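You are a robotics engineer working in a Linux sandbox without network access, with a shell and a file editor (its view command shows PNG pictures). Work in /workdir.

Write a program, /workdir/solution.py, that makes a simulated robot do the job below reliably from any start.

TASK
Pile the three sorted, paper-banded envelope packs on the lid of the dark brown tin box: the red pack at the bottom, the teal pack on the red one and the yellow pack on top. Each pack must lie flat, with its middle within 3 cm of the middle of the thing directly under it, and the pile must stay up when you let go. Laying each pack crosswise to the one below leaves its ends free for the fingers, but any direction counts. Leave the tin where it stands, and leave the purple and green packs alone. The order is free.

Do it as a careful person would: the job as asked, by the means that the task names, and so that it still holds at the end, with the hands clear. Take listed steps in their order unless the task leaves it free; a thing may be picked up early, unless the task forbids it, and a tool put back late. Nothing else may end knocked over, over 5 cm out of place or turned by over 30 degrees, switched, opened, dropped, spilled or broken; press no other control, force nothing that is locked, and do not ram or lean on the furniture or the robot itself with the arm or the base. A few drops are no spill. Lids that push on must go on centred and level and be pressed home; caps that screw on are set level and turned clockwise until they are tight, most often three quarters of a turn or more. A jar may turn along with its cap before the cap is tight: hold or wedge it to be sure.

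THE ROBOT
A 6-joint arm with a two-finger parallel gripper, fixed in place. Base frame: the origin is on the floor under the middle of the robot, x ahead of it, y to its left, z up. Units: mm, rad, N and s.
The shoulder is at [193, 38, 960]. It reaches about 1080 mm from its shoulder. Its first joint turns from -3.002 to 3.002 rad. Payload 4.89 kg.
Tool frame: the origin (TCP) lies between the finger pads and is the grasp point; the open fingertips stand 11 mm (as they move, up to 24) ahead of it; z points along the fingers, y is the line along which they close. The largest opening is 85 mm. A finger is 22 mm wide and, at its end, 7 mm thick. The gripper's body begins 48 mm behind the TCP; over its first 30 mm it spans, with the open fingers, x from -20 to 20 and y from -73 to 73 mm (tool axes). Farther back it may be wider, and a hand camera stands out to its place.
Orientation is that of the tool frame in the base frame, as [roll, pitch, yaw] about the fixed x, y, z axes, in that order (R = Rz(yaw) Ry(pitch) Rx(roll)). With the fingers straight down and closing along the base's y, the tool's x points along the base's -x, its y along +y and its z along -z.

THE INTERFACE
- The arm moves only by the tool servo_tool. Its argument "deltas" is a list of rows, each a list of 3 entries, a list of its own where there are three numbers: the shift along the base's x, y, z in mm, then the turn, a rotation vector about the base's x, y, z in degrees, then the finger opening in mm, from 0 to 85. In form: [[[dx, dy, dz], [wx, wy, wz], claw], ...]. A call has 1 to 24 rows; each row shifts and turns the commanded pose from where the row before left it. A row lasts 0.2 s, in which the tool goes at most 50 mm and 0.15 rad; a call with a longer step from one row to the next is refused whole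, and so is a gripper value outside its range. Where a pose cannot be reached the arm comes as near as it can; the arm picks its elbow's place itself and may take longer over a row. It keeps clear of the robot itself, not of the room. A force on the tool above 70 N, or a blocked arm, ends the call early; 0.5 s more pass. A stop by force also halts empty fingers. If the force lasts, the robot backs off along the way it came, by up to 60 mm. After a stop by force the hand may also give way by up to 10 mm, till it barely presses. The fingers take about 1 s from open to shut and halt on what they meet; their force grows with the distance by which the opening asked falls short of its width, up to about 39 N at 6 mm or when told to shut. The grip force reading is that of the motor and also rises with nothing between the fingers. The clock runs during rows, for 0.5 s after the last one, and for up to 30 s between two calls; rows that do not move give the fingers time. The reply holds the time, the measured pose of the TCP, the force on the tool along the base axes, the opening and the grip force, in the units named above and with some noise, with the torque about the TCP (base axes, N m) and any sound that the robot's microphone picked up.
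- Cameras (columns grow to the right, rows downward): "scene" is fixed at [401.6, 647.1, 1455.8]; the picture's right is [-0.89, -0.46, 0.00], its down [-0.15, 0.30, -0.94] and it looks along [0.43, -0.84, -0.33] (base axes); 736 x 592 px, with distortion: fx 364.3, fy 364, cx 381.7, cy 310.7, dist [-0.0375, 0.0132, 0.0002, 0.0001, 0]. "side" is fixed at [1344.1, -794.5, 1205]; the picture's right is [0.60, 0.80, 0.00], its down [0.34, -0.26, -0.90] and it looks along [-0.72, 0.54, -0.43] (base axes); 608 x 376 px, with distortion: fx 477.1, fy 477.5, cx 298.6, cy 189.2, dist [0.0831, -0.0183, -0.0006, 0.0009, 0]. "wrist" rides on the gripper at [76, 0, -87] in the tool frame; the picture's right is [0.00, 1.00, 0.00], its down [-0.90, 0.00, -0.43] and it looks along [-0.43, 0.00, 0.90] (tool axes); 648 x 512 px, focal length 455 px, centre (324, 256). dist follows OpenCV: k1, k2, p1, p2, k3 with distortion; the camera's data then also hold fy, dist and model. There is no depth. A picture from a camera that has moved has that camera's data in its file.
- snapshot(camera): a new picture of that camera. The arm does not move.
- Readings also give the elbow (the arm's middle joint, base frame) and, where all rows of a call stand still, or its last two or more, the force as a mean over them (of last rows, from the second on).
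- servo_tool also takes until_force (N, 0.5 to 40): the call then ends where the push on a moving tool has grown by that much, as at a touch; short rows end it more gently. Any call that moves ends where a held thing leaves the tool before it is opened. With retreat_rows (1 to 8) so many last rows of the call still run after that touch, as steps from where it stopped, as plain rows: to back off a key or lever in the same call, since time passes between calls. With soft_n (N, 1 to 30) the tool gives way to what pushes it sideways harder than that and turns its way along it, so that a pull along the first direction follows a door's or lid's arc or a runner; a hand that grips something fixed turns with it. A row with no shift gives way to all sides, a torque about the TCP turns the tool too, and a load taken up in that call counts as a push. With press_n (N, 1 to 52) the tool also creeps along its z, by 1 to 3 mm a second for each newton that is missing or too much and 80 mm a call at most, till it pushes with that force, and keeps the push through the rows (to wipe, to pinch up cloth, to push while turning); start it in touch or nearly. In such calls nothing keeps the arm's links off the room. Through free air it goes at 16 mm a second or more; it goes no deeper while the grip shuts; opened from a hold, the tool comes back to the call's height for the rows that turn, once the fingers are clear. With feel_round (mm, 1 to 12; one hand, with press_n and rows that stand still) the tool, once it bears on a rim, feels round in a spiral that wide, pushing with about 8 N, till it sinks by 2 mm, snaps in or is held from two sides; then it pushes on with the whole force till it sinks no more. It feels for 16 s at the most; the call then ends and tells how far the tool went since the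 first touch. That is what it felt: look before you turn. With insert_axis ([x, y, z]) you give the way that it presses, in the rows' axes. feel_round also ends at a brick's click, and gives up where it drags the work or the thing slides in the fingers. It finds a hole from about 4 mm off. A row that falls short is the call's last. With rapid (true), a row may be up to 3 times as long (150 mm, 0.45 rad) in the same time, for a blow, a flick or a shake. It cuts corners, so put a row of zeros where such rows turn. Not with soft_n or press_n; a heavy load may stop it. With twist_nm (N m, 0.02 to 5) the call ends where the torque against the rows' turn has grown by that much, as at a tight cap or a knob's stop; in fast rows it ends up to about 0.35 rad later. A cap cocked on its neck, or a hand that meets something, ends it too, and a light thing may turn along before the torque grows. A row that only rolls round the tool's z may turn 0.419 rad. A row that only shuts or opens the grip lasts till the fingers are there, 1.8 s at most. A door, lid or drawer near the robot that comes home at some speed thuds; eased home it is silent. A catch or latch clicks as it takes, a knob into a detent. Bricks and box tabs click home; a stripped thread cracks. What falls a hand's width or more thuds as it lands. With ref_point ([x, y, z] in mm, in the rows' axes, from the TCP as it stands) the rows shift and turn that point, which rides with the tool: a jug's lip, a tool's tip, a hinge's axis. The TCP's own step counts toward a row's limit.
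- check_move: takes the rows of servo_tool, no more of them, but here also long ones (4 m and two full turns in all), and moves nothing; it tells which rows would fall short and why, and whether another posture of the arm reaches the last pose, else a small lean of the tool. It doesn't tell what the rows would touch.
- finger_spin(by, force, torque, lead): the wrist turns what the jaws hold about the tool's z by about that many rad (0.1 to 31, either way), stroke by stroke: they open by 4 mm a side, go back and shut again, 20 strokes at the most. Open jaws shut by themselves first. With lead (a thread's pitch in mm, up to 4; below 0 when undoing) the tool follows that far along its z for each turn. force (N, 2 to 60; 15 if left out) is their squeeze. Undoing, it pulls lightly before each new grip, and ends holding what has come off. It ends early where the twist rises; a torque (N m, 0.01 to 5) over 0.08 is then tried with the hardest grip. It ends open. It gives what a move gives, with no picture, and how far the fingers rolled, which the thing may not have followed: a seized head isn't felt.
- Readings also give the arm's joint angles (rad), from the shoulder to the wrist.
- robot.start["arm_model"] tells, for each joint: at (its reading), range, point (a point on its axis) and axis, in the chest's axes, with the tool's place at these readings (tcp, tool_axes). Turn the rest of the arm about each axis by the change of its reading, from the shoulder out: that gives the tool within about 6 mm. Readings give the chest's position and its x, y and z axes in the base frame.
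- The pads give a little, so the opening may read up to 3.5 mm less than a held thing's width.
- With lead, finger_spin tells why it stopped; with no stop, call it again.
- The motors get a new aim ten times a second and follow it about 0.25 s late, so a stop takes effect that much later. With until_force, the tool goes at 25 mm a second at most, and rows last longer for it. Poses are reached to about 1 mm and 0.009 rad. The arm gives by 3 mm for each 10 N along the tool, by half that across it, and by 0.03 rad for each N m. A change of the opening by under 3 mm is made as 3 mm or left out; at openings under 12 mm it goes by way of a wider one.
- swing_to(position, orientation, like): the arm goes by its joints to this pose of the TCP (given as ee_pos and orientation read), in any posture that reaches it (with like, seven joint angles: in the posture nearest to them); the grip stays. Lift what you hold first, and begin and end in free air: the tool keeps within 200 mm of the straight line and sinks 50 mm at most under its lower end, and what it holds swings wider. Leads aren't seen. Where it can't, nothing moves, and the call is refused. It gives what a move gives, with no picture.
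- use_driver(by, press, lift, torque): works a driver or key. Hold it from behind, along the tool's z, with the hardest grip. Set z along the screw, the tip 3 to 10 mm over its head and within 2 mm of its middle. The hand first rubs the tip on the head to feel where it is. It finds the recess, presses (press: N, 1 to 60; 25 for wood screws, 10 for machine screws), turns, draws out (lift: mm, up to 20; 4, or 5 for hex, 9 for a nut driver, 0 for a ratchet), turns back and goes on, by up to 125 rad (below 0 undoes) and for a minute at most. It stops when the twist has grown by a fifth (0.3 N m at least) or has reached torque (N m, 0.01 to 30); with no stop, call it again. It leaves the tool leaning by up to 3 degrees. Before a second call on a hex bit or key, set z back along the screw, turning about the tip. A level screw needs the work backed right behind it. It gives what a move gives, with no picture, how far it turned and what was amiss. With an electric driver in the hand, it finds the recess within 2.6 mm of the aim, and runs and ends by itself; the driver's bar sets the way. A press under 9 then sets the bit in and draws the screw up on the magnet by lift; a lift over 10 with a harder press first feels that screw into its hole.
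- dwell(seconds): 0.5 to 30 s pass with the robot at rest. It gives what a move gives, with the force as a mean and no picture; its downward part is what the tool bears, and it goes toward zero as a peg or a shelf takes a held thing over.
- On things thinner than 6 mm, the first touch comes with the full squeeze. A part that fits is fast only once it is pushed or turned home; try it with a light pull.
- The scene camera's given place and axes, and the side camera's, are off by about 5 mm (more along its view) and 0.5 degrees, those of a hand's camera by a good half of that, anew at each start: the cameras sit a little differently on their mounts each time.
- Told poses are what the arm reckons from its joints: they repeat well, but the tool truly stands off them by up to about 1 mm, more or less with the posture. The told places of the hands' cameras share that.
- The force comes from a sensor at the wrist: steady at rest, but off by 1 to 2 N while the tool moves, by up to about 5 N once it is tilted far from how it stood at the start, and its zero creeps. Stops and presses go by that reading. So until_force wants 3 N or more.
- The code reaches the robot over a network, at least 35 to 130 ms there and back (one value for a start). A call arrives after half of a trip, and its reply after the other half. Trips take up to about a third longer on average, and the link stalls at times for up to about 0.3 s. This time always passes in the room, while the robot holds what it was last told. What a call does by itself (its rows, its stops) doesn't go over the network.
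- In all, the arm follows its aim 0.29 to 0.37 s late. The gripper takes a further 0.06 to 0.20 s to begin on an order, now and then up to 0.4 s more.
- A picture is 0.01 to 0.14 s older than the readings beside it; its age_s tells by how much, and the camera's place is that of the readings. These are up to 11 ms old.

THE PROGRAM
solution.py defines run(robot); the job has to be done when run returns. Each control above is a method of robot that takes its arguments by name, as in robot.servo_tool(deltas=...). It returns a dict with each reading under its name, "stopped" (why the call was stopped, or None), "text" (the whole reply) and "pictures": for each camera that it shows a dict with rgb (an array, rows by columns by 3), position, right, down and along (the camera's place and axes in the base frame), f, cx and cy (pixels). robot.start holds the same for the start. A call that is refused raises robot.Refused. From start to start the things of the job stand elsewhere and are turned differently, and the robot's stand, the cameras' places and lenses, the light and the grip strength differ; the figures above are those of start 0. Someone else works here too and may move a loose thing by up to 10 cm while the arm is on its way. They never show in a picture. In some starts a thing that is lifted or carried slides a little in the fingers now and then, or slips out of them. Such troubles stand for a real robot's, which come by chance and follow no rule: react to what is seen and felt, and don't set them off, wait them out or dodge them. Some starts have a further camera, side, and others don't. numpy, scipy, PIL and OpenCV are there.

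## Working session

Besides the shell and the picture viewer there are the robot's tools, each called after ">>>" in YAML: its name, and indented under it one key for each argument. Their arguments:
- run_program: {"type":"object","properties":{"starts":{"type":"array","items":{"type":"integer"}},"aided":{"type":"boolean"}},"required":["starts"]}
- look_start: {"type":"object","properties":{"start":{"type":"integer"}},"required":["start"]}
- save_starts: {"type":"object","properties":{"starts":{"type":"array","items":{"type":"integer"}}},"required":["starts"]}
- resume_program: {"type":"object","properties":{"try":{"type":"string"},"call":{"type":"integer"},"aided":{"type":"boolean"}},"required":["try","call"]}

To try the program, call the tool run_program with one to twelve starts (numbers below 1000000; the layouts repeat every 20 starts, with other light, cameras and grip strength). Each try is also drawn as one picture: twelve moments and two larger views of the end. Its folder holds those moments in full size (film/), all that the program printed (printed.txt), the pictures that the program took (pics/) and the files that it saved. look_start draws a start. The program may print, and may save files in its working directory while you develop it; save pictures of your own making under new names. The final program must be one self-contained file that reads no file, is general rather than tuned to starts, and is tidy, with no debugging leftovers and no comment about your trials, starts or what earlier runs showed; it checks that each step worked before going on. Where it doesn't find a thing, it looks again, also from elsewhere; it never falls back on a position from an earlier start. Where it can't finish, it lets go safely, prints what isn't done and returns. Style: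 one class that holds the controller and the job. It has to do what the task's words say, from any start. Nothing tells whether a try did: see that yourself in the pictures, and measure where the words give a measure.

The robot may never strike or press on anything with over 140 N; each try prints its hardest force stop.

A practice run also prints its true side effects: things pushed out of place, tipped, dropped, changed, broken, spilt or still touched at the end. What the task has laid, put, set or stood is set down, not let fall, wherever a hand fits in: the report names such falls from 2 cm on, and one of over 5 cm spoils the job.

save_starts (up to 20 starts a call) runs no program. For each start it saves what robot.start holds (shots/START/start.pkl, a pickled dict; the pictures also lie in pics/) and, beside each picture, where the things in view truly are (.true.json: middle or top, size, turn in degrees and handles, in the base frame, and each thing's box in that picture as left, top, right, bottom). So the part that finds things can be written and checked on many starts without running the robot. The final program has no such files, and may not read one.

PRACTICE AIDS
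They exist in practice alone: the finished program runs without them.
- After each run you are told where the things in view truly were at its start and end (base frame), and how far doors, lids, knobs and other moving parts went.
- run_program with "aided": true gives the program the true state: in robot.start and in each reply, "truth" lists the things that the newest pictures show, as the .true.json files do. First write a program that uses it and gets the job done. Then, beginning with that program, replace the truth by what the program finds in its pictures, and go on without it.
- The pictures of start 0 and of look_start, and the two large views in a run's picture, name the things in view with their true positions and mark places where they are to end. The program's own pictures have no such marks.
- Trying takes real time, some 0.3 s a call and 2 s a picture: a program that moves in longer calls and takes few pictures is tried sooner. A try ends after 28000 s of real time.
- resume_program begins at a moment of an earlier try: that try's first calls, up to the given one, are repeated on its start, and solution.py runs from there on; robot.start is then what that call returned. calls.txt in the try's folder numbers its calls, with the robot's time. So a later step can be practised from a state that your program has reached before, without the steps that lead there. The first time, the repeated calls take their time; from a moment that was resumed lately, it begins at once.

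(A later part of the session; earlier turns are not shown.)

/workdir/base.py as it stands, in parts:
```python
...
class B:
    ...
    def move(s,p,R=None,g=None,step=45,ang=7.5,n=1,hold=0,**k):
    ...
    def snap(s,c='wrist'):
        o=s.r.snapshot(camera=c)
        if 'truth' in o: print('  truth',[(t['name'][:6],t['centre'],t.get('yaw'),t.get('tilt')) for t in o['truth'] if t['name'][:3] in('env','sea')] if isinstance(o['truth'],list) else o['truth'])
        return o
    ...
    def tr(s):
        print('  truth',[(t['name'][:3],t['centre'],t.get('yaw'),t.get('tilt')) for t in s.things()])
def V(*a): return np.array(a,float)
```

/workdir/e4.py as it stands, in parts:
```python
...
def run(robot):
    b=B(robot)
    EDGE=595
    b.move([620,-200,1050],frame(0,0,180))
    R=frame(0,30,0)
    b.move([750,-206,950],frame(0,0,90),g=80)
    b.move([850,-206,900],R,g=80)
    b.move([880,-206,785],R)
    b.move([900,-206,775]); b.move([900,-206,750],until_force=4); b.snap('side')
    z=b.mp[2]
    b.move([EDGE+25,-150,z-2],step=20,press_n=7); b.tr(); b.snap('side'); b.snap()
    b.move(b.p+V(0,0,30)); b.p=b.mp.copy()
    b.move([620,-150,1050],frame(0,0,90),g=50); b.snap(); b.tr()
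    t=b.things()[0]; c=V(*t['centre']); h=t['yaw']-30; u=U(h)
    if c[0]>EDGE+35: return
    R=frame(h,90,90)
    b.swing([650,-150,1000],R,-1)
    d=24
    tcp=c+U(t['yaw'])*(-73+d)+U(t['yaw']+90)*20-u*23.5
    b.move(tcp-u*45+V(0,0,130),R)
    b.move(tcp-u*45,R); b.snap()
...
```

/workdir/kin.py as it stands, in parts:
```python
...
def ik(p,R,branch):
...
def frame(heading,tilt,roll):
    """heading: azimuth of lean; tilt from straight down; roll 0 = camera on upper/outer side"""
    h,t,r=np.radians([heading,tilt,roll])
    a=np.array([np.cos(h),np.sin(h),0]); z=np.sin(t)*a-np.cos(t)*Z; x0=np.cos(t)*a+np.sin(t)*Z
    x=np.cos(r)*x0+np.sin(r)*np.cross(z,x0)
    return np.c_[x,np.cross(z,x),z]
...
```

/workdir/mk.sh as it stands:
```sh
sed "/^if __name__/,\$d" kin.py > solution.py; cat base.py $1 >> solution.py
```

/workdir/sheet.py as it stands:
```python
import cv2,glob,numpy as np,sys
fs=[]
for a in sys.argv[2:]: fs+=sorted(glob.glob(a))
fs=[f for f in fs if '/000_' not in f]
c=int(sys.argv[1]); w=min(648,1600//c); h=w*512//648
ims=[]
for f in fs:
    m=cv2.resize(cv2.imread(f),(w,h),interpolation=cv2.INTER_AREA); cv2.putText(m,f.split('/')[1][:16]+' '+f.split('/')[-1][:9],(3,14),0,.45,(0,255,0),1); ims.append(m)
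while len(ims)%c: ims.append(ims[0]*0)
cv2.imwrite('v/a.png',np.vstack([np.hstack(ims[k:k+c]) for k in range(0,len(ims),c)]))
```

>>> run_program:
  starts: [0]
  aided: true

```text
start 0: the program ran to its end; ended at 21 s after 13 calls; force stops 0; side effects: none; picture: runs/006_start0/film.png
truly, at the start (base frame, mm): envelope pack middle [905.0, -206.0, 743.0], turned 0.0 degrees; sealed keepsake tin middle [800.0, -364.0, 782.0], turned -111.0 degrees; envelope pack middle [729.0, -634.0, 743.0], turned 0.0 degrees; envelope pack middle [834.0, 47.0, 743.0], turned 0.0 degrees
truly, at the end (base frame, mm): envelope pack middle [782.0, -160.0, 743.0], turned 6.0 degrees; sealed keepsake tin middle [800.0, -364.0, 782.0], turned -111.0 degrees; envelope pack middle [729.0, -634.0, 743.0], turned 0.0 degrees; envelope pack middle [834.0, 47.0, 743.0], turned 0.0 degrees
8.5, -204.5, 801.2] dR [  7.58   7.41 -28.52] F [-0.5, -0.6, -0.3] T [0.03, -0.04, 0.12] g 80.5 0.1 q [-0.438, 0.848, 0.0, 1.417, 2.637, 1.508, -3.044] t 10.2 STOP None []
move [ 900 -206  775] -> [868.2, -204.6, 791.1] dR [  7.48   7.44 -28.57] F [-0.4, -0.6, -0.5] T [0.01, -0.04, 0.08] g 80.5 0.0 q [-0.426, 0.901, 0.0, 1.344, 2.616, 1.513, -3.032] t 11.1 STOP None []
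move [ 900 -206  750] -> [868.4, -204.6, 770.8] dR [  7.48   7.44 -28.57] F [0.2, 0.1, 1.0] T [0.0, 0.04, 0.09] g 80.5 0.1 q [-0.426, 0.932, 0.0, 1.346, 2.651, 1.515, -3.033] t 13.1 STOP stopped in row 1: the force on the tool changed by as much as was asked; the commanded pose now lies on the row's line, as far along as the tool got []
  truth [('envelo', [905.0, -206.0, 743.0], 0.0, 0), ('sealed', [800.0, -364.0, 782.0], -111.0, 0), ('envelo', [729.0, -634.0, 743.0], 0.0, 0), ('envelo', [834.0, 47.0, 743.0], 0.0, 0)]
move [ 620.  -150.   768.8] -> [746.1, -177.4, 761.5] dR [  9.05   5.76 -29.21] F [8.5, -2.2, 25.9] T [0.79, -0.32, -0.13] g 82.8 11.2 q [-0.478, 0.749, 0.0, 1.806, 2.948, 1.471, -3.054] t 16.2 STOP None []
  truth [('env', [785.0, -160.0, 743.0], 5.0, 0), ('sea', [800.0, -364.0, 782.0], -111.0, 0), ('env', [729.0, -634.0, 743.0], 0.0, 0), ('env', [834.0, 47.0, 743.0], 0.0, 0)]
  truth [('envelo', [785.0, -160.0, 743.0], 5.0, 0), ('sealed', [800.0, -364.0, 782.0], -111.0, 0), ('envelo', [729.0, -634.0, 743.0], 0.0, 0), ('envelo', [834.0, 47.0, 743.0], 0.0, 0)]
  truth [('envelo', [785.0, -160.0, 743.0], 5.0, 0), ('sealed', [800.0, -364.0, 782.0], -111.0, 0), ('envelo', [729.0, -634.0, 743.0], 0.0, 0), ('envelo', [834.0, 47.0, 743.0], 0.0, 0)]
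move [ 746.1 -177.4  791.5] -> [741.7, -175.9, 776.6] dR [  7.67   7.18 -29.04] F [0.1, -0.8, -1.0] T [0.04, -0.01, 0.07] g 78.8 0.4 q [-0.469, 0.709, 0.0, 1.808, 2.892, 1.497, -3.063] t 17.5 STOP stopped in row 1: the held thing left the tool; the commanded pose is now the measured one []
move [ 620 -150 1050] -> [618.7, -149.5, 1050.2] dR [  7.08   7.87 -28.93] F [-0.5, 0.1, -0.4] T [0.04, -0.09, -0.04] g 50.5 0.0 q [-0.531, 0.265, 0.0, 1.473, 1.576, 1.491, -1.6] t 20.9 STOP None []
  truth [('envelo', [782.0, -160.0, 743.0], 6.0, 0), ('sealed', [800.0, -364.0, 782.0], -111.0, 0), ('envelo', [729.0, -634.0, 743.0], 0.0, 0), ('envelo', [834.0, 47.0, 743.0], 0.0, 0)]
  truth [('env', [782.0, -160.0, 743.0], 6.0, 0), ('sea', [800.0, -364.0, 782.0], -111.0, 0), ('env', [729.0, -634.0, 743.0], 0.0, 0), ('env', [834.0, 47.0, 743.0], 0.0, 0)]
```

```bash
cd /workdir; d=$(ls -d runs/* | tail -1); grep -E "^move|^swing|truth|stop" $d/printed.txt | grep -v envelo| sed "s/, ('sea'.*//; s/ q \[.*\] t / t /; s/STOP None \[\]//" | cut -c1-200 ; python3 sheet.py 4 "$d/pics/*.png"
```

```text
move [ 620 -200 1050] -> [619.9, -199.1, 1049.4] dR [-0.02  0.11 -0.03] F [-0.3, 0.4, 0.0] T [-0.07, -0.06, 0.01] g 85.2 0.1 t 2.7 
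move [ 750 -206  950] -> [749.3, -205.8, 950.1] dR [ 0.    0.32 -0.24] F [-0.1, 0.0, 0.1] T [0.0, -0.03, 0.0] g 80.5 0.1 t 5.9 
move [ 850 -206  900] -> [818.6, -204.6, 915.8] dR [  7.58   7.41 -28.52] F [-0.5, -0.9, -0.2] T [0.02, -0.04, 0.1] g 80.5 0.1 t 8.7 
move [ 880 -206  785] -> [848.5, -204.5, 801.2] dR [  7.58   7.41 -28.52] F [-0.5, -0.6, -0.3] T [0.03, -0.04, 0.12] g 80.5 0.1 t 10.2 
move [ 900 -206  775] -> [868.2, -204.6, 791.1] dR [  7.48   7.44 -28.57] F [-0.4, -0.6, -0.5] T [0.01, -0.04, 0.08] g 80.5 0.0 t 11.1 
move [ 900 -206  750] -> [868.4, -204.6, 770.8] dR [  7.48   7.44 -28.57] F [0.2, 0.1, 1.0] T [0.0, 0.04, 0.09] g 80.5 0.1 t 13.1 STOP stopped in row 1: the force on the tool changed by as much as was
move [ 620.  -150.   768.8] -> [746.1, -177.4, 761.5] dR [  9.05   5.76 -29.21] F [8.5, -2.2, 25.9] T [0.79, -0.32, -0.13] g 82.8 11.2 t 16.2 
  truth [('env', [785.0, -160.0, 743.0], 5.0, 0)
move [ 746.1 -177.4  791.5] -> [741.7, -175.9, 776.6] dR [  7.67   7.18 -29.04] F [0.1, -0.8, -1.0] T [0.04, -0.01, 0.07] g 78.8 0.4 t 17.5 STOP stopped in row 1: the held thing left the tool; the com
move [ 620 -150 1050] -> [618.7, -149.5, 1050.2] dR [  7.08   7.87 -28.93] F [-0.5, 0.1, -0.4] T [0.04, -0.09, -0.04] g 50.5 0.0 t 20.9 
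  truth [('env', [782.0, -160.0, 743.0], 6.0, 0)
```

View /workdir/v/a.png

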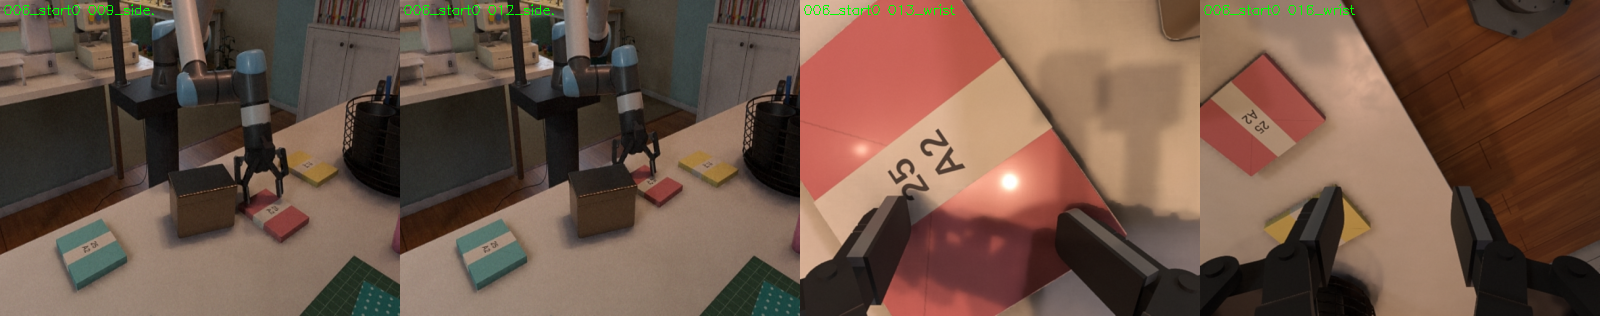

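```bash
cd /workdir; sed -i 's/b.move(\[750,-206,950\],frame(0,0,90),g=80)/b.move([750,-206,950],frame(0,0,-90),g=80)/; s/b.move(\[620,-150,1050\],frame(0,0,90),g=50)/b.move([620,-150,1050],frame(0,0,-90),g=50)/; s/^    R=frame(0,30,0)/    R=frame(15,30,0)/' e4.py; ./mk.sh e4.py; python3 -c "
from kin import *
for p in ([900,-206,765],[620,-150,765]):
  for h in (0,15): print(ik(np.array(p,float),frame(h,30,0),1).round(2))"
```

```text
[-0.46  0.99  0.    1.31  2.78  1.35  2.74]
[-0.49  1.    0.    1.27  2.67  1.22  2.46]
[-0.62  0.61  0.    2.25  3.3   1.28  2.59]
[-0.67  0.59  0.    2.22  3.14  1.16  2.28]
```

>>> run_program:
  starts: [0]
  aided: true

```text
start 0: the program ran to its end; ended at 21 s after 13 calls; force stops 0; side effects: none; picture: runs/007_start0/film.png
truly, at the start (base frame, mm): envelope pack middle [905.0, -206.0, 743.0], turned 0.0 degrees; sealed keepsake tin middle [800.0, -364.0, 782.0], turned -111.0 degrees; envelope pack middle [729.0, -634.0, 743.0], turned 0.0 degrees; envelope pack middle [834.0, 47.0, 743.0], turned 0.0 degrees
truly, at the end (base frame, mm): envelope pack middle [635.0, -151.0, 743.0], turned 7.0 degrees; sealed keepsake tin middle [800.0, -364.0, 782.0], turned -111.0 degrees; envelope pack middle [729.0, -634.0, 743.0], turned 0.0 degrees; envelope pack middle [834.0, 47.0, 743.0], turned 0.0 degrees
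[ 880 -206  785] -> [879.8, -206.7, 785.0] dR [ 0.02  0.22 -0.06] F [-1.4, -1.1, -0.7] T [0.09, -0.15, 0.07] g 80.5 0.1 q [-0.508, 0.932, 0.0, 1.349, 2.67, 1.216, 2.443] t 10.5 STOP None []
move [ 900 -206  775] -> [900.0, -206.3, 775.4] dR [ 0.02  0.22 -0.06] F [-1.7, -0.5, -1.0] T [0.03, -0.22, 0.03] g 80.5 0.0 q [-0.494, 0.984, 0.0, 1.271, 2.649, 1.222, 2.457] t 11.4 STOP None []
move [ 900 -206  750] -> [899.9, -206.2, 767.4] dR [-0.03  0.2   0.02] F [-1.6, -1.1, 0.7] T [0.07, -0.19, 0.1] g 80.5 0.3 q [-0.494, 0.997, 0.0, 1.271, 2.663, 1.223, 2.457] t 12.8 STOP stopped in row 1: the force on the tool changed by as much as was asked; the commanded pose now lies on the row's line, as far along as the tool got []
  truth [('envelo', [905.0, -206.0, 743.0], 0.0, 0), ('sealed', [800.0, -364.0, 782.0], -111.0, 0), ('envelo', [729.0, -634.0, 743.0], 0.0, 0), ('envelo', [834.0, 47.0, 743.0], 0.0, 0)]
move [ 620.  -150.   765.4] -> [640.8, -152.0, 763.4] dR [-3.08 -2.54  0.52] F [18.7, -4.2, 45.8] T [-1.27, -0.54, 0.37] g 84.5 18.4 q [-0.642, 0.637, 0.0, 2.183, 3.225, 1.18, 2.292] t 16.8 STOP None []
  truth [('env', [648.0, -159.0, 743.0], 2.0, 0), ('sea', [800.0, -364.0, 782.0], -111.0, 0), ('env', [729.0, -634.0, 743.0], 0.0, 0), ('env', [834.0, 47.0, 743.0], 0.0, 0)]
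  truth [('envelo', [648.0, -159.0, 743.0], 2.0, 0), ('sealed', [800.0, -364.0, 782.0], -111.0, 0), ('envelo', [729.0, -634.0, 743.0], 0.0, 0), ('envelo', [834.0, 47.0, 743.0], 0.0, 0)]
  truth [('envelo', [648.0, -159.0, 743.0], 2.0, 0), ('sealed', [800.0, -364.0, 782.0], -111.0, 0), ('envelo', [729.0, -634.0, 743.0], 0.0, 0), ('envelo', [834.0, 47.0, 743.0], 0.0, 0)]
move [ 640.8 -152.   793.4] -> [632.6, -147.1, 771.0] dR [-0.28 -0.04  0.02] F [-1.0, -0.4, -1.3] T [0.01, -0.16, 0.03] g 80.0 0.2 q [-0.649, 0.59, 0.0, 2.187, 3.119, 1.168, 2.299] t 18.0 STOP stopped in row 1: the held thing left the tool; the commanded pose is now the measured one []
move [ 620 -150 1050] -> [620.5, -149.9, 1050.6] dR [ 0.   -0.26  0.41] F [0.5, -0.2, -0.5] T [0.04, 0.06, 0.0] g 50.5 0.0 q [-0.496, 0.192, 0.0, 1.599, 1.794, 1.569, 1.068] t 21.0 STOP None []
  truth [('envelo', [635.0, -151.0, 743.0], 7.0, 0), ('sealed', [800.0, -364.0, 782.0], -111.0, 0), ('envelo', [729.0, -634.0, 743.0], 0.0, 0), ('envelo', [834.0, 47.0, 743.0], 0.0, 0)]
  truth [('env', [635.0, -151.0, 743.0], 7.0, 0), ('sea', [800.0, -364.0, 782.0], -111.0, 0), ('env', [729.0, -634.0, 743.0], 0.0, 0), ('env', [834.0, 47.0, 743.0], 0.0, 0)]
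```

```bash
cd /workdir; d=$(ls -d runs/* | tail -1); grep -E "^move|^swing|truth|stop" $d/printed.txt | grep -v envelo| sed "s/, ('sea'.*//; s/ q \[.*\] t / t /; s/STOP None \[\]//" | cut -c1-200 ; python3 sheet.py 4 "$d/pics/*.png"
```

```text
move [ 620 -200 1050] -> [620.0, -199.6, 1049.6] dR [-0.02  0.11 -0.03] F [-0.3, 0.2, -0.2] T [-0.02, -0.04, 0.01] g 85.2 0.1 t 2.7 
move [ 750 -206  950] -> [749.9, -206.3, 949.1] dR [-0.    0.21  0.07] F [-0.7, 0.6, 0.2] T [-0.07, -0.1, 0.01] g 80.5 0.1 t 6.1 
move [ 850 -206  900] -> [850.1, -206.5, 900.2] dR [ 0.12  0.25 -0.12] F [-1.6, -0.6, -1.2] T [0.04, -0.21, 0.04] g 80.5 0.1 t 9.1 
move [ 880 -206  785] -> [879.8, -206.7, 785.0] dR [ 0.02  0.22 -0.06] F [-1.4, -1.1, -0.7] T [0.09, -0.15, 0.07] g 80.5 0.1 t 10.5 
move [ 900 -206  775] -> [900.0, -206.3, 775.4] dR [ 0.02  0.22 -0.06] F [-1.7, -0.5, -1.0] T [0.03, -0.22, 0.03] g 80.5 0.0 t 11.4 
move [ 900 -206  750] -> [899.9, -206.2, 767.4] dR [-0.03  0.2   0.02] F [-1.6, -1.1, 0.7] T [0.07, -0.19, 0.1] g 80.5 0.3 t 12.8 STOP stopped in row 1: the force on the tool changed by as much as was
move [ 620.  -150.   765.4] -> [640.8, -152.0, 763.4] dR [-3.08 -2.54  0.52] F [18.7, -4.2, 45.8] T [-1.27, -0.54, 0.37] g 84.5 18.4 t 16.8 
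  truth [('env', [648.0, -159.0, 743.0], 2.0, 0)
move [ 640.8 -152.   793.4] -> [632.6, -147.1, 771.0] dR [-0.28 -0.04  0.02] F [-1.0, -0.4, -1.3] T [0.01, -0.16, 0.03] g 80.0 0.2 t 18.0 STOP stopped in row 1: the held thing left the tool; the comma
move [ 620 -150 1050] -> [620.5, -149.9, 1050.6] dR [ 0.   -0.26  0.41] F [0.5, -0.2, -0.5] T [0.04, 0.06, 0.0] g 50.5 0.0 t 21.0 
  truth [('env', [635.0, -151.0, 743.0], 7.0, 0)
```

View /workdir/v/a.png

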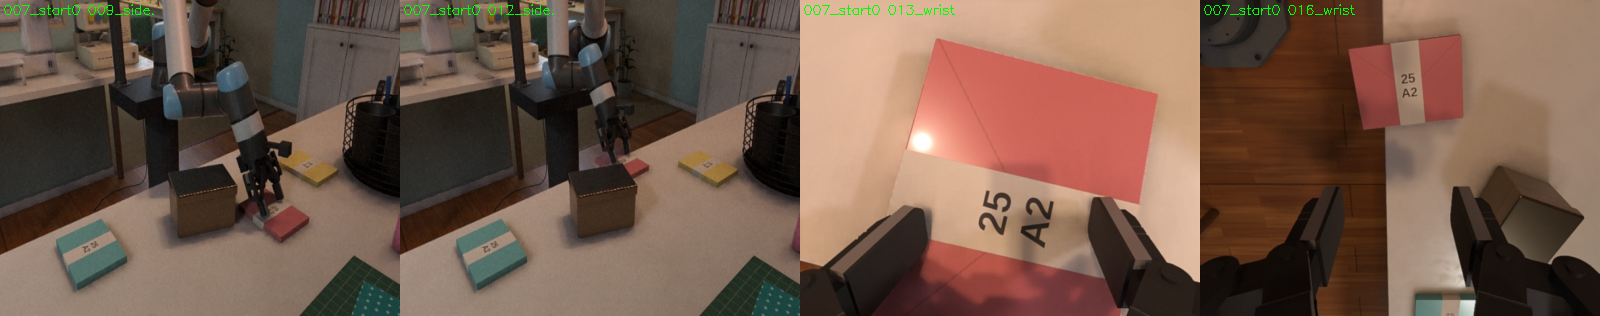

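```bash
cd /workdir; python3 - <<'E'
s=open('e4.py').read()
s=s.replace("""    b.move([EDGE+25,-150,z-2],step=20,press_n=7); b.tr(); b.snap('side'); b.snap()
""","""    for f in (0,.25,.5,.75,1):
        b.move(V(900,-206,z-2)*(1-f)+f*V(EDGE+20,-150,z-2),step=15,hold=2); b.tr()
    b.snap('side'); b.snap()
""")
open('e4.py','w').write(s)
E
./mk.sh e4.py
```

```text
(no output)
```

>>> run_program:
  starts: [0]
  aided: true

```text
start 0: the program ran to its end; ended at 68 s after 48 calls; force stops 0; side effects: none; picture: runs/008_start0/film.png
truly, at the start (base frame, mm): envelope pack middle [905.0, -206.0, 743.0], turned 0.0 degrees; sealed keepsake tin middle [800.0, -364.0, 782.0], turned -111.0 degrees; envelope pack middle [729.0, -634.0, 743.0], turned 0.0 degrees; envelope pack middle [834.0, 47.0, 743.0], turned 0.0 degrees
truly, at the end (base frame, mm): envelope pack middle [788.0, -359.0, 838.0], turned -21.0 degrees; sealed keepsake tin middle [800.0, -364.0, 782.0], turned -111.0 degrees; envelope pack middle [729.0, -634.0, 743.0], turned 0.0 degrees; envelope pack middle [834.0, 47.0, 743.0], turned 0.0 degrees
0.784, 0.0, 1.772, 0.995, -1.988, 1.573] t 59.5 STOP None []
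  truth [('env', [788.0, -359.0, 838.0], -21.0, 0), ('sea', [800.0, -364.0, 782.0], -111.0, 0), ('env', [729.0, -634.0, 743.0], 0.0, 0), ('env', [834.0, 47.0, 743.0], 0.0, 0)]
move [ 735. -305.  834.] -> [734.2, -304.5, 837.1] dR [-0.32 -0.77 -0.01] F [-0.9, -0.3, 4.7] T [-0.43, -0.43, 0.2] g 15.5 38.4 q [-0.473, 0.784, 0.0, 1.773, 1.0, -1.988, 1.573] t 61.0 STOP None []
  truth [('env', [788.0, -359.0, 838.0], -21.0, 1), ('sea', [800.0, -364.0, 782.0], -111.0, 0), ('env', [729.0, -634.0, 743.0], 0.0, 0), ('env', [834.0, 47.0, 743.0], 0.0, 0)]
move [ 735. -305.  838.] -> [734.3, -304.6, 837.5] dR [-0.1  -0.23 -0.01] F [0.9, -0.4, -2.1] T [-0.35, -0.25, 0.11] g 15.5 39.0 q [-0.473, 0.78, 0.0, 1.77, 0.984, -1.988, 1.571] t 62.2 STOP None []
move [ 735. -305.  838.] -> [734.3, -304.6, 837.5] dR [-0.1  -0.23 -0.01] F [0.7, -0.9, -3.3] T [-0.39, -0.23, 0.16] g 26.5 0.0 q [-0.473, 0.78, 0.0, 1.77, 0.984, -1.988, 1.571] t 64.0 STOP None []
  truth [('env', [788.0, -359.0, 838.0], -21.0, 0), ('sea', [800.0, -364.0, 782.0], -111.0, 0), ('env', [729.0, -634.0, 743.0], 0.0, 0), ('env', [834.0, 47.0, 743.0], 0.0, 0)]
  truth [('envelo', [788.0, -359.0, 838.0], -21.0, 0), ('sealed', [800.0, -364.0, 782.0], -111.0, 0), ('envelo', [729.0, -634.0, 743.0], 0.0, 0), ('envelo', [834.0, 47.0, 743.0], 0.0, 0)]
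  truth [('envelo', [788.0, -359.0, 838.0], -21.0, 0), ('sealed', [800.0, -364.0, 782.0], -111.0, 0), ('envelo', [729.0, -634.0, 743.0], 0.0, 0), ('envelo', [834.0, 47.0, 743.0], 0.0, 0)]
move [ 703.5 -266.2  838. ] -> [703.1, -266.0, 837.8] dR [-0.1  -0.23 -0.01] F [0.6, -0.8, -3.3] T [-0.4, -0.23, 0.16] g 26.5 0.1 q [-0.431, 0.73, 0.0, 1.892, 1.054, -2.03, 1.571] t 65.9 STOP None []
  truth [('env', [788.0, -359.0, 838.0], -21.0, 0), ('sea', [800.0, -364.0, 782.0], -111.0, 0), ('env', [729.0, -634.0, 743.0], 0.0, 0), ('env', [834.0, 47.0, 743.0], 0.0, 0)]
  truth [('envelo', [788.0, -359.0, 838.0], -21.0, 0), ('sealed', [800.0, -364.0, 782.0], -111.0, 0), ('envelo', [729.0, -634.0, 743.0], 0.0, 0), ('envelo', [834.0, 47.0, 743.0], 0.0, 0)]
move [ 684.6 -242.9  988. ] -> [684.0, -242.5, 987.7] dR [ 0.08 -0.08  0.11] F [0.3, -0.9, -3.9] T [-0.48, -0.31, 0.17] g 85.2 0.1 q [-0.401, 0.4, 0.0, 1.911, 0.74, -2.056, 1.571] t 67.6 STOP None []
  truth [('env', [788.0, -359.0, 838.0], -21.0, 0), ('sea', [800.0, -364.0, 782.0], -111.0, 0), ('env', [729.0, -634.0, 743.0], 0.0, 0), ('env', [834.0, 47.0, 743.0], 0.0, 0)]
```

```bash
cd /workdir; d=$(ls -d runs/* | tail -1); grep -E "^move|^swing|truth|stop" $d/printed.txt | grep -v envelo| sed "s/, ('sea'.*//; s/ q \[.*\] t / t /; s/STOP None \[\]//" | cut -c1-160 | tail -n +6; python3 sheet.py 4 "$d/pics/*.png"
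```

```text
move [ 900 -206  750] -> [900.0, -206.7, 767.3] dR [-0.06  0.32  0.2 ] F [-1.4, -0.9, 0.5] T [0.04, -0.16, 0.09] g 80.5 0.6 t 12.8 STOP stopped in row 1: the fo
move [ 900.  -206.   765.3] -> [899.9, -206.5, 767.2] dR [-0.03  0.21  0.2 ] F [-0.3, -2.0, 2.8] T [0.02, -0.2, 0.06] g 80.5 1.1 t 14.3 
  truth [('env', [905.0, -206.0, 743.0], 0.0, 0)
move [ 828.8 -192.   765.3] -> [829.4, -192.2, 767.1] dR [-0.02 -0.03  0.05] F [1.1, -1.0, 3.5] T [0.17, -0.11, 0.04] g 80.5 1.2 t 16.5 
  truth [('env', [837.0, -192.0, 743.0], 0.0, 0)
move [ 757.5 -178.   765.3] -> [758.4, -178.4, 767.2] dR [ 0.05 -0.07  0.2 ] F [0.8, -0.9, 3.4] T [0.13, -0.16, 0.0] g 80.5 0.6 t 18.7 
  truth [('env', [768.0, -178.0, 743.0], 1.0, 0)
move [ 686.2 -164.   765.3] -> [687.2, -164.5, 767.1] dR [-0.01 -0.03  0.11] F [1.4, -0.9, 4.0] T [0.14, -0.14, 0.02] g 80.5 1.5 t 20.9 
  truth [('env', [698.0, -165.0, 743.0], 1.0, 0)
move [ 615.  -150.   765.3] -> [616.9, -149.7, 766.9] dR [ 0.05 -0.07  0.09] F [1.2, -0.6, 4.4] T [0.09, -0.18, 0.0] g 80.5 0.9 t 23.1 
  truth [('env', [629.0, -150.0, 743.0], 1.0, 0)
move [ 615.  -150.   795.3] -> [615.8, -150.0, 794.9] dR [-0.    0.09  0.2 ] F [-1.1, -0.7, -1.2] T [0.05, -0.15, 0.05] g 80.5 0.0 t 24.4 
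move [ 620 -150 1050] -> [619.7, -149.8, 1050.4] dR [-0.11 -0.09  0.13] F [0.2, 0.1, -0.4] T [-0.01, 0.02, -0.01] g 50.5 0.1 t 27.3 
  truth [('env', [629.0, -150.0, 743.0], 1.0, 0)
swing [ 650 -150 1000] -> [649.9, -149.6, 999.9] dR [ 0.26 -0.13  0.23] F [-0.8, -0.6, -3.3] T [-0.27, -0.32, 0.26] g 50.5 0.1 t 32.0 
move [519.7 -97.6 873. ] -> [519.0, -97.4, 873.1] dR [ 0.21 -0.1   0.23] F [-0.4, -1.0, -3.5] T [-0.29, -0.33, 0.28] g 50.5 0.0 t 33.8 
move [519.7 -97.6 743. ] -> [519.0, -97.8, 742.7] dR [ 0.1  -0.3   0.11] F [-0.7, -0.8, -2.8] T [-0.24, -0.25, 0.29] g 50.5 0.0 t 35.2 
move [ 559.1 -119.5  743. ] -> [558.2, -119.7, 743.2] dR [ 0.16 -0.07  0.17] F [-1.1, 0.0, -3.4] T [-0.3, -0.32, 0.22] g 50.5 0.0 t 37.3 
move [ 559.1 -119.5  743. ] -> [558.2, -119.6, 743.1] dR [ 0.16 -0.07  0.17] F [-1.3, -0.1, -3.6] T [-0.32, -0.34, 0.24] g 15.5 38.6 t 39.6 
  truth [('env', [629.0, -150.0, 743.0], 1.0, 0)
move [ 559.1 -119.5  758. ] -> [558.2, -119.6, 757.8] dR [ 0.18 -0.02  0.17] F [-0.9, -0.6, -4.8] T [-0.31, -0.32, 0.25] g 15.5 39.1 t 41.6 
  truth [('env', [629.0, -150.0, 758.0], 1.0, 0)
move [ 559.1 -119.5  893. ] -> [558.3, -119.0, 893.2] dR [ 0.18 -0.02  0.17] F [-0.1, -0.4, -4.9] T [-0.3, -0.34, 0.16] g 15.5 39.0 t 44.3 
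  truth [('env', [629.0, -149.0, 893.0], 1.0, 0)
move [ 735. -305.  888.] -> [734.4, -304.3, 887.6] dR [-0.17 -0.14 -0.  ] F [0.2, -0.3, -4.1] T [-0.36, -0.18, 0.14] g 15.5 38.5 t 47.7 
  truth [('env', [788.0, -359.0, 888.0], -21.0, 0)
move [ 735. -305.  846.] -> [734.0, -304.5, 845.6] dR [-0.17 -0.14 -0.  ] F [0.6, -0.3, -3.8] T [-0.32, -0.15, 0.12] g 15.5 39.3 t 49.8 
  truth [('env', [788.0, -359.0, 846.0], -21.0, 0)
move [ 735. -305.  842.] -> [734.1, -304.6, 841.3] dR [-0.17 -0.14 -0.  ] F [-0.4, -1.0, -3.7] T [-0.3, -0.15, 0.29] g 15.5 39.1 t 51.5 
  truth [('env', [788.0, -359.0, 842.0], -21.0, 0)
move [ 735. -305.  840.] -> [734.2, -304.7, 839.1] dR [-0.17 -0.14 -0.  ] F [0.8, -0.5, -3.6] T [-0.28, -0.13, 0.12] g 15.5 39.0 t 53.1 
  truth [('env', [788.0, -359.0, 839.0], -21.0, 0)
move [ 735. -305.  839.] -> [734.3, -304.7, 839.2] dR [-0.17 -0.14 -0.  ] F [0.6, -0.3, -3.9] T [-0.32, -0.16, 0.12] g 15.5 39.5 t 54.7 
  truth [('env', [788.0, -359.0, 839.0], -21.0, 0)
move [ 735. -305.  838.] -> [734.0, -304.7, 838.1] dR [-0.17 -0.14 -0.  ] F [0.6, -0.7, -4.4] T [-0.38, -0.21, 0.17] g 15.5 38.8 t 56.3 
  truth [('env', [788.0, -359.0, 838.0], -21.0, 0)
move [ 735. -305.  837.] -> [734.2, -304.5, 837.5] dR [-0.11 -0.39 -0.01] F [0.8, -0.3, -0.9] T [-0.39, -0.22, 0.16] g 15.5 38.7 t 57.9 
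  truth [('env', [788.0, -359.0, 838.0], -21.0, 0)
move [ 735. -305.  836.] -> [734.2, -304.5, 837.3] dR [-0.21 -0.54 -0.01] F [-0.3, 0.0, 2.2] T [-0.36, -0.37, 0.16] g 15.5 39.0 t 59.5 
  truth [('env', [788.0, -359.0, 838.0], -21.0, 0)
move [ 735. -305.  834.] -> [734.2, -304.5, 837.1] dR [-0.32 -0.77 -0.01] F [-0.9, -0.3, 4.7] T [-0.43, -0.43, 0.2] g 15.5 38.4 t 61.0 
  truth [('env', [788.0, -359.0, 838.0], -21.0, 1)
move [ 735. -305.  838.] -> [734.3, -304.6, 837.5] dR [-0.1  -0.23 -0.01] F [0.9, -0.4, -2.1] T [-0.35, -0.25, 0.11] g 15.5 39.0 t 62.2 
move [ 735. -305.  838.] -> [734.3, -304.6, 837.5] dR [-0.1  -0.23 -0.01] F [0.7, -0.9, -3.3] T [-0.39, -0.23, 0.16] g 26.5 0.0 t 64.0 
  truth [('env', [788.0, -359.0, 838.0], -21.0, 0)
move [ 703.5 -266.2  838. ] -> [703.1, -266.0, 837.8] dR [-0.1  -0.23 -0.01] F [0.6, -0.8, -3.3] T [-0.4, -0.23, 0.16] g 26.5 0.1 t 65.9 
  truth [('env', [788.0, -359.0, 838.0], -21.0, 0)
move [ 684.6 -242.9  988. ] -> [684.0, -242.5, 987.7] dR [ 0.08 -0.08  0.11] F [0.3, -0.9, -3.9] T [-0.48, -0.31, 0.17] g 85.2 0.1 t 67.6 
  truth [('env', [788.0, -359.0, 838.0], -21.0, 0)
```

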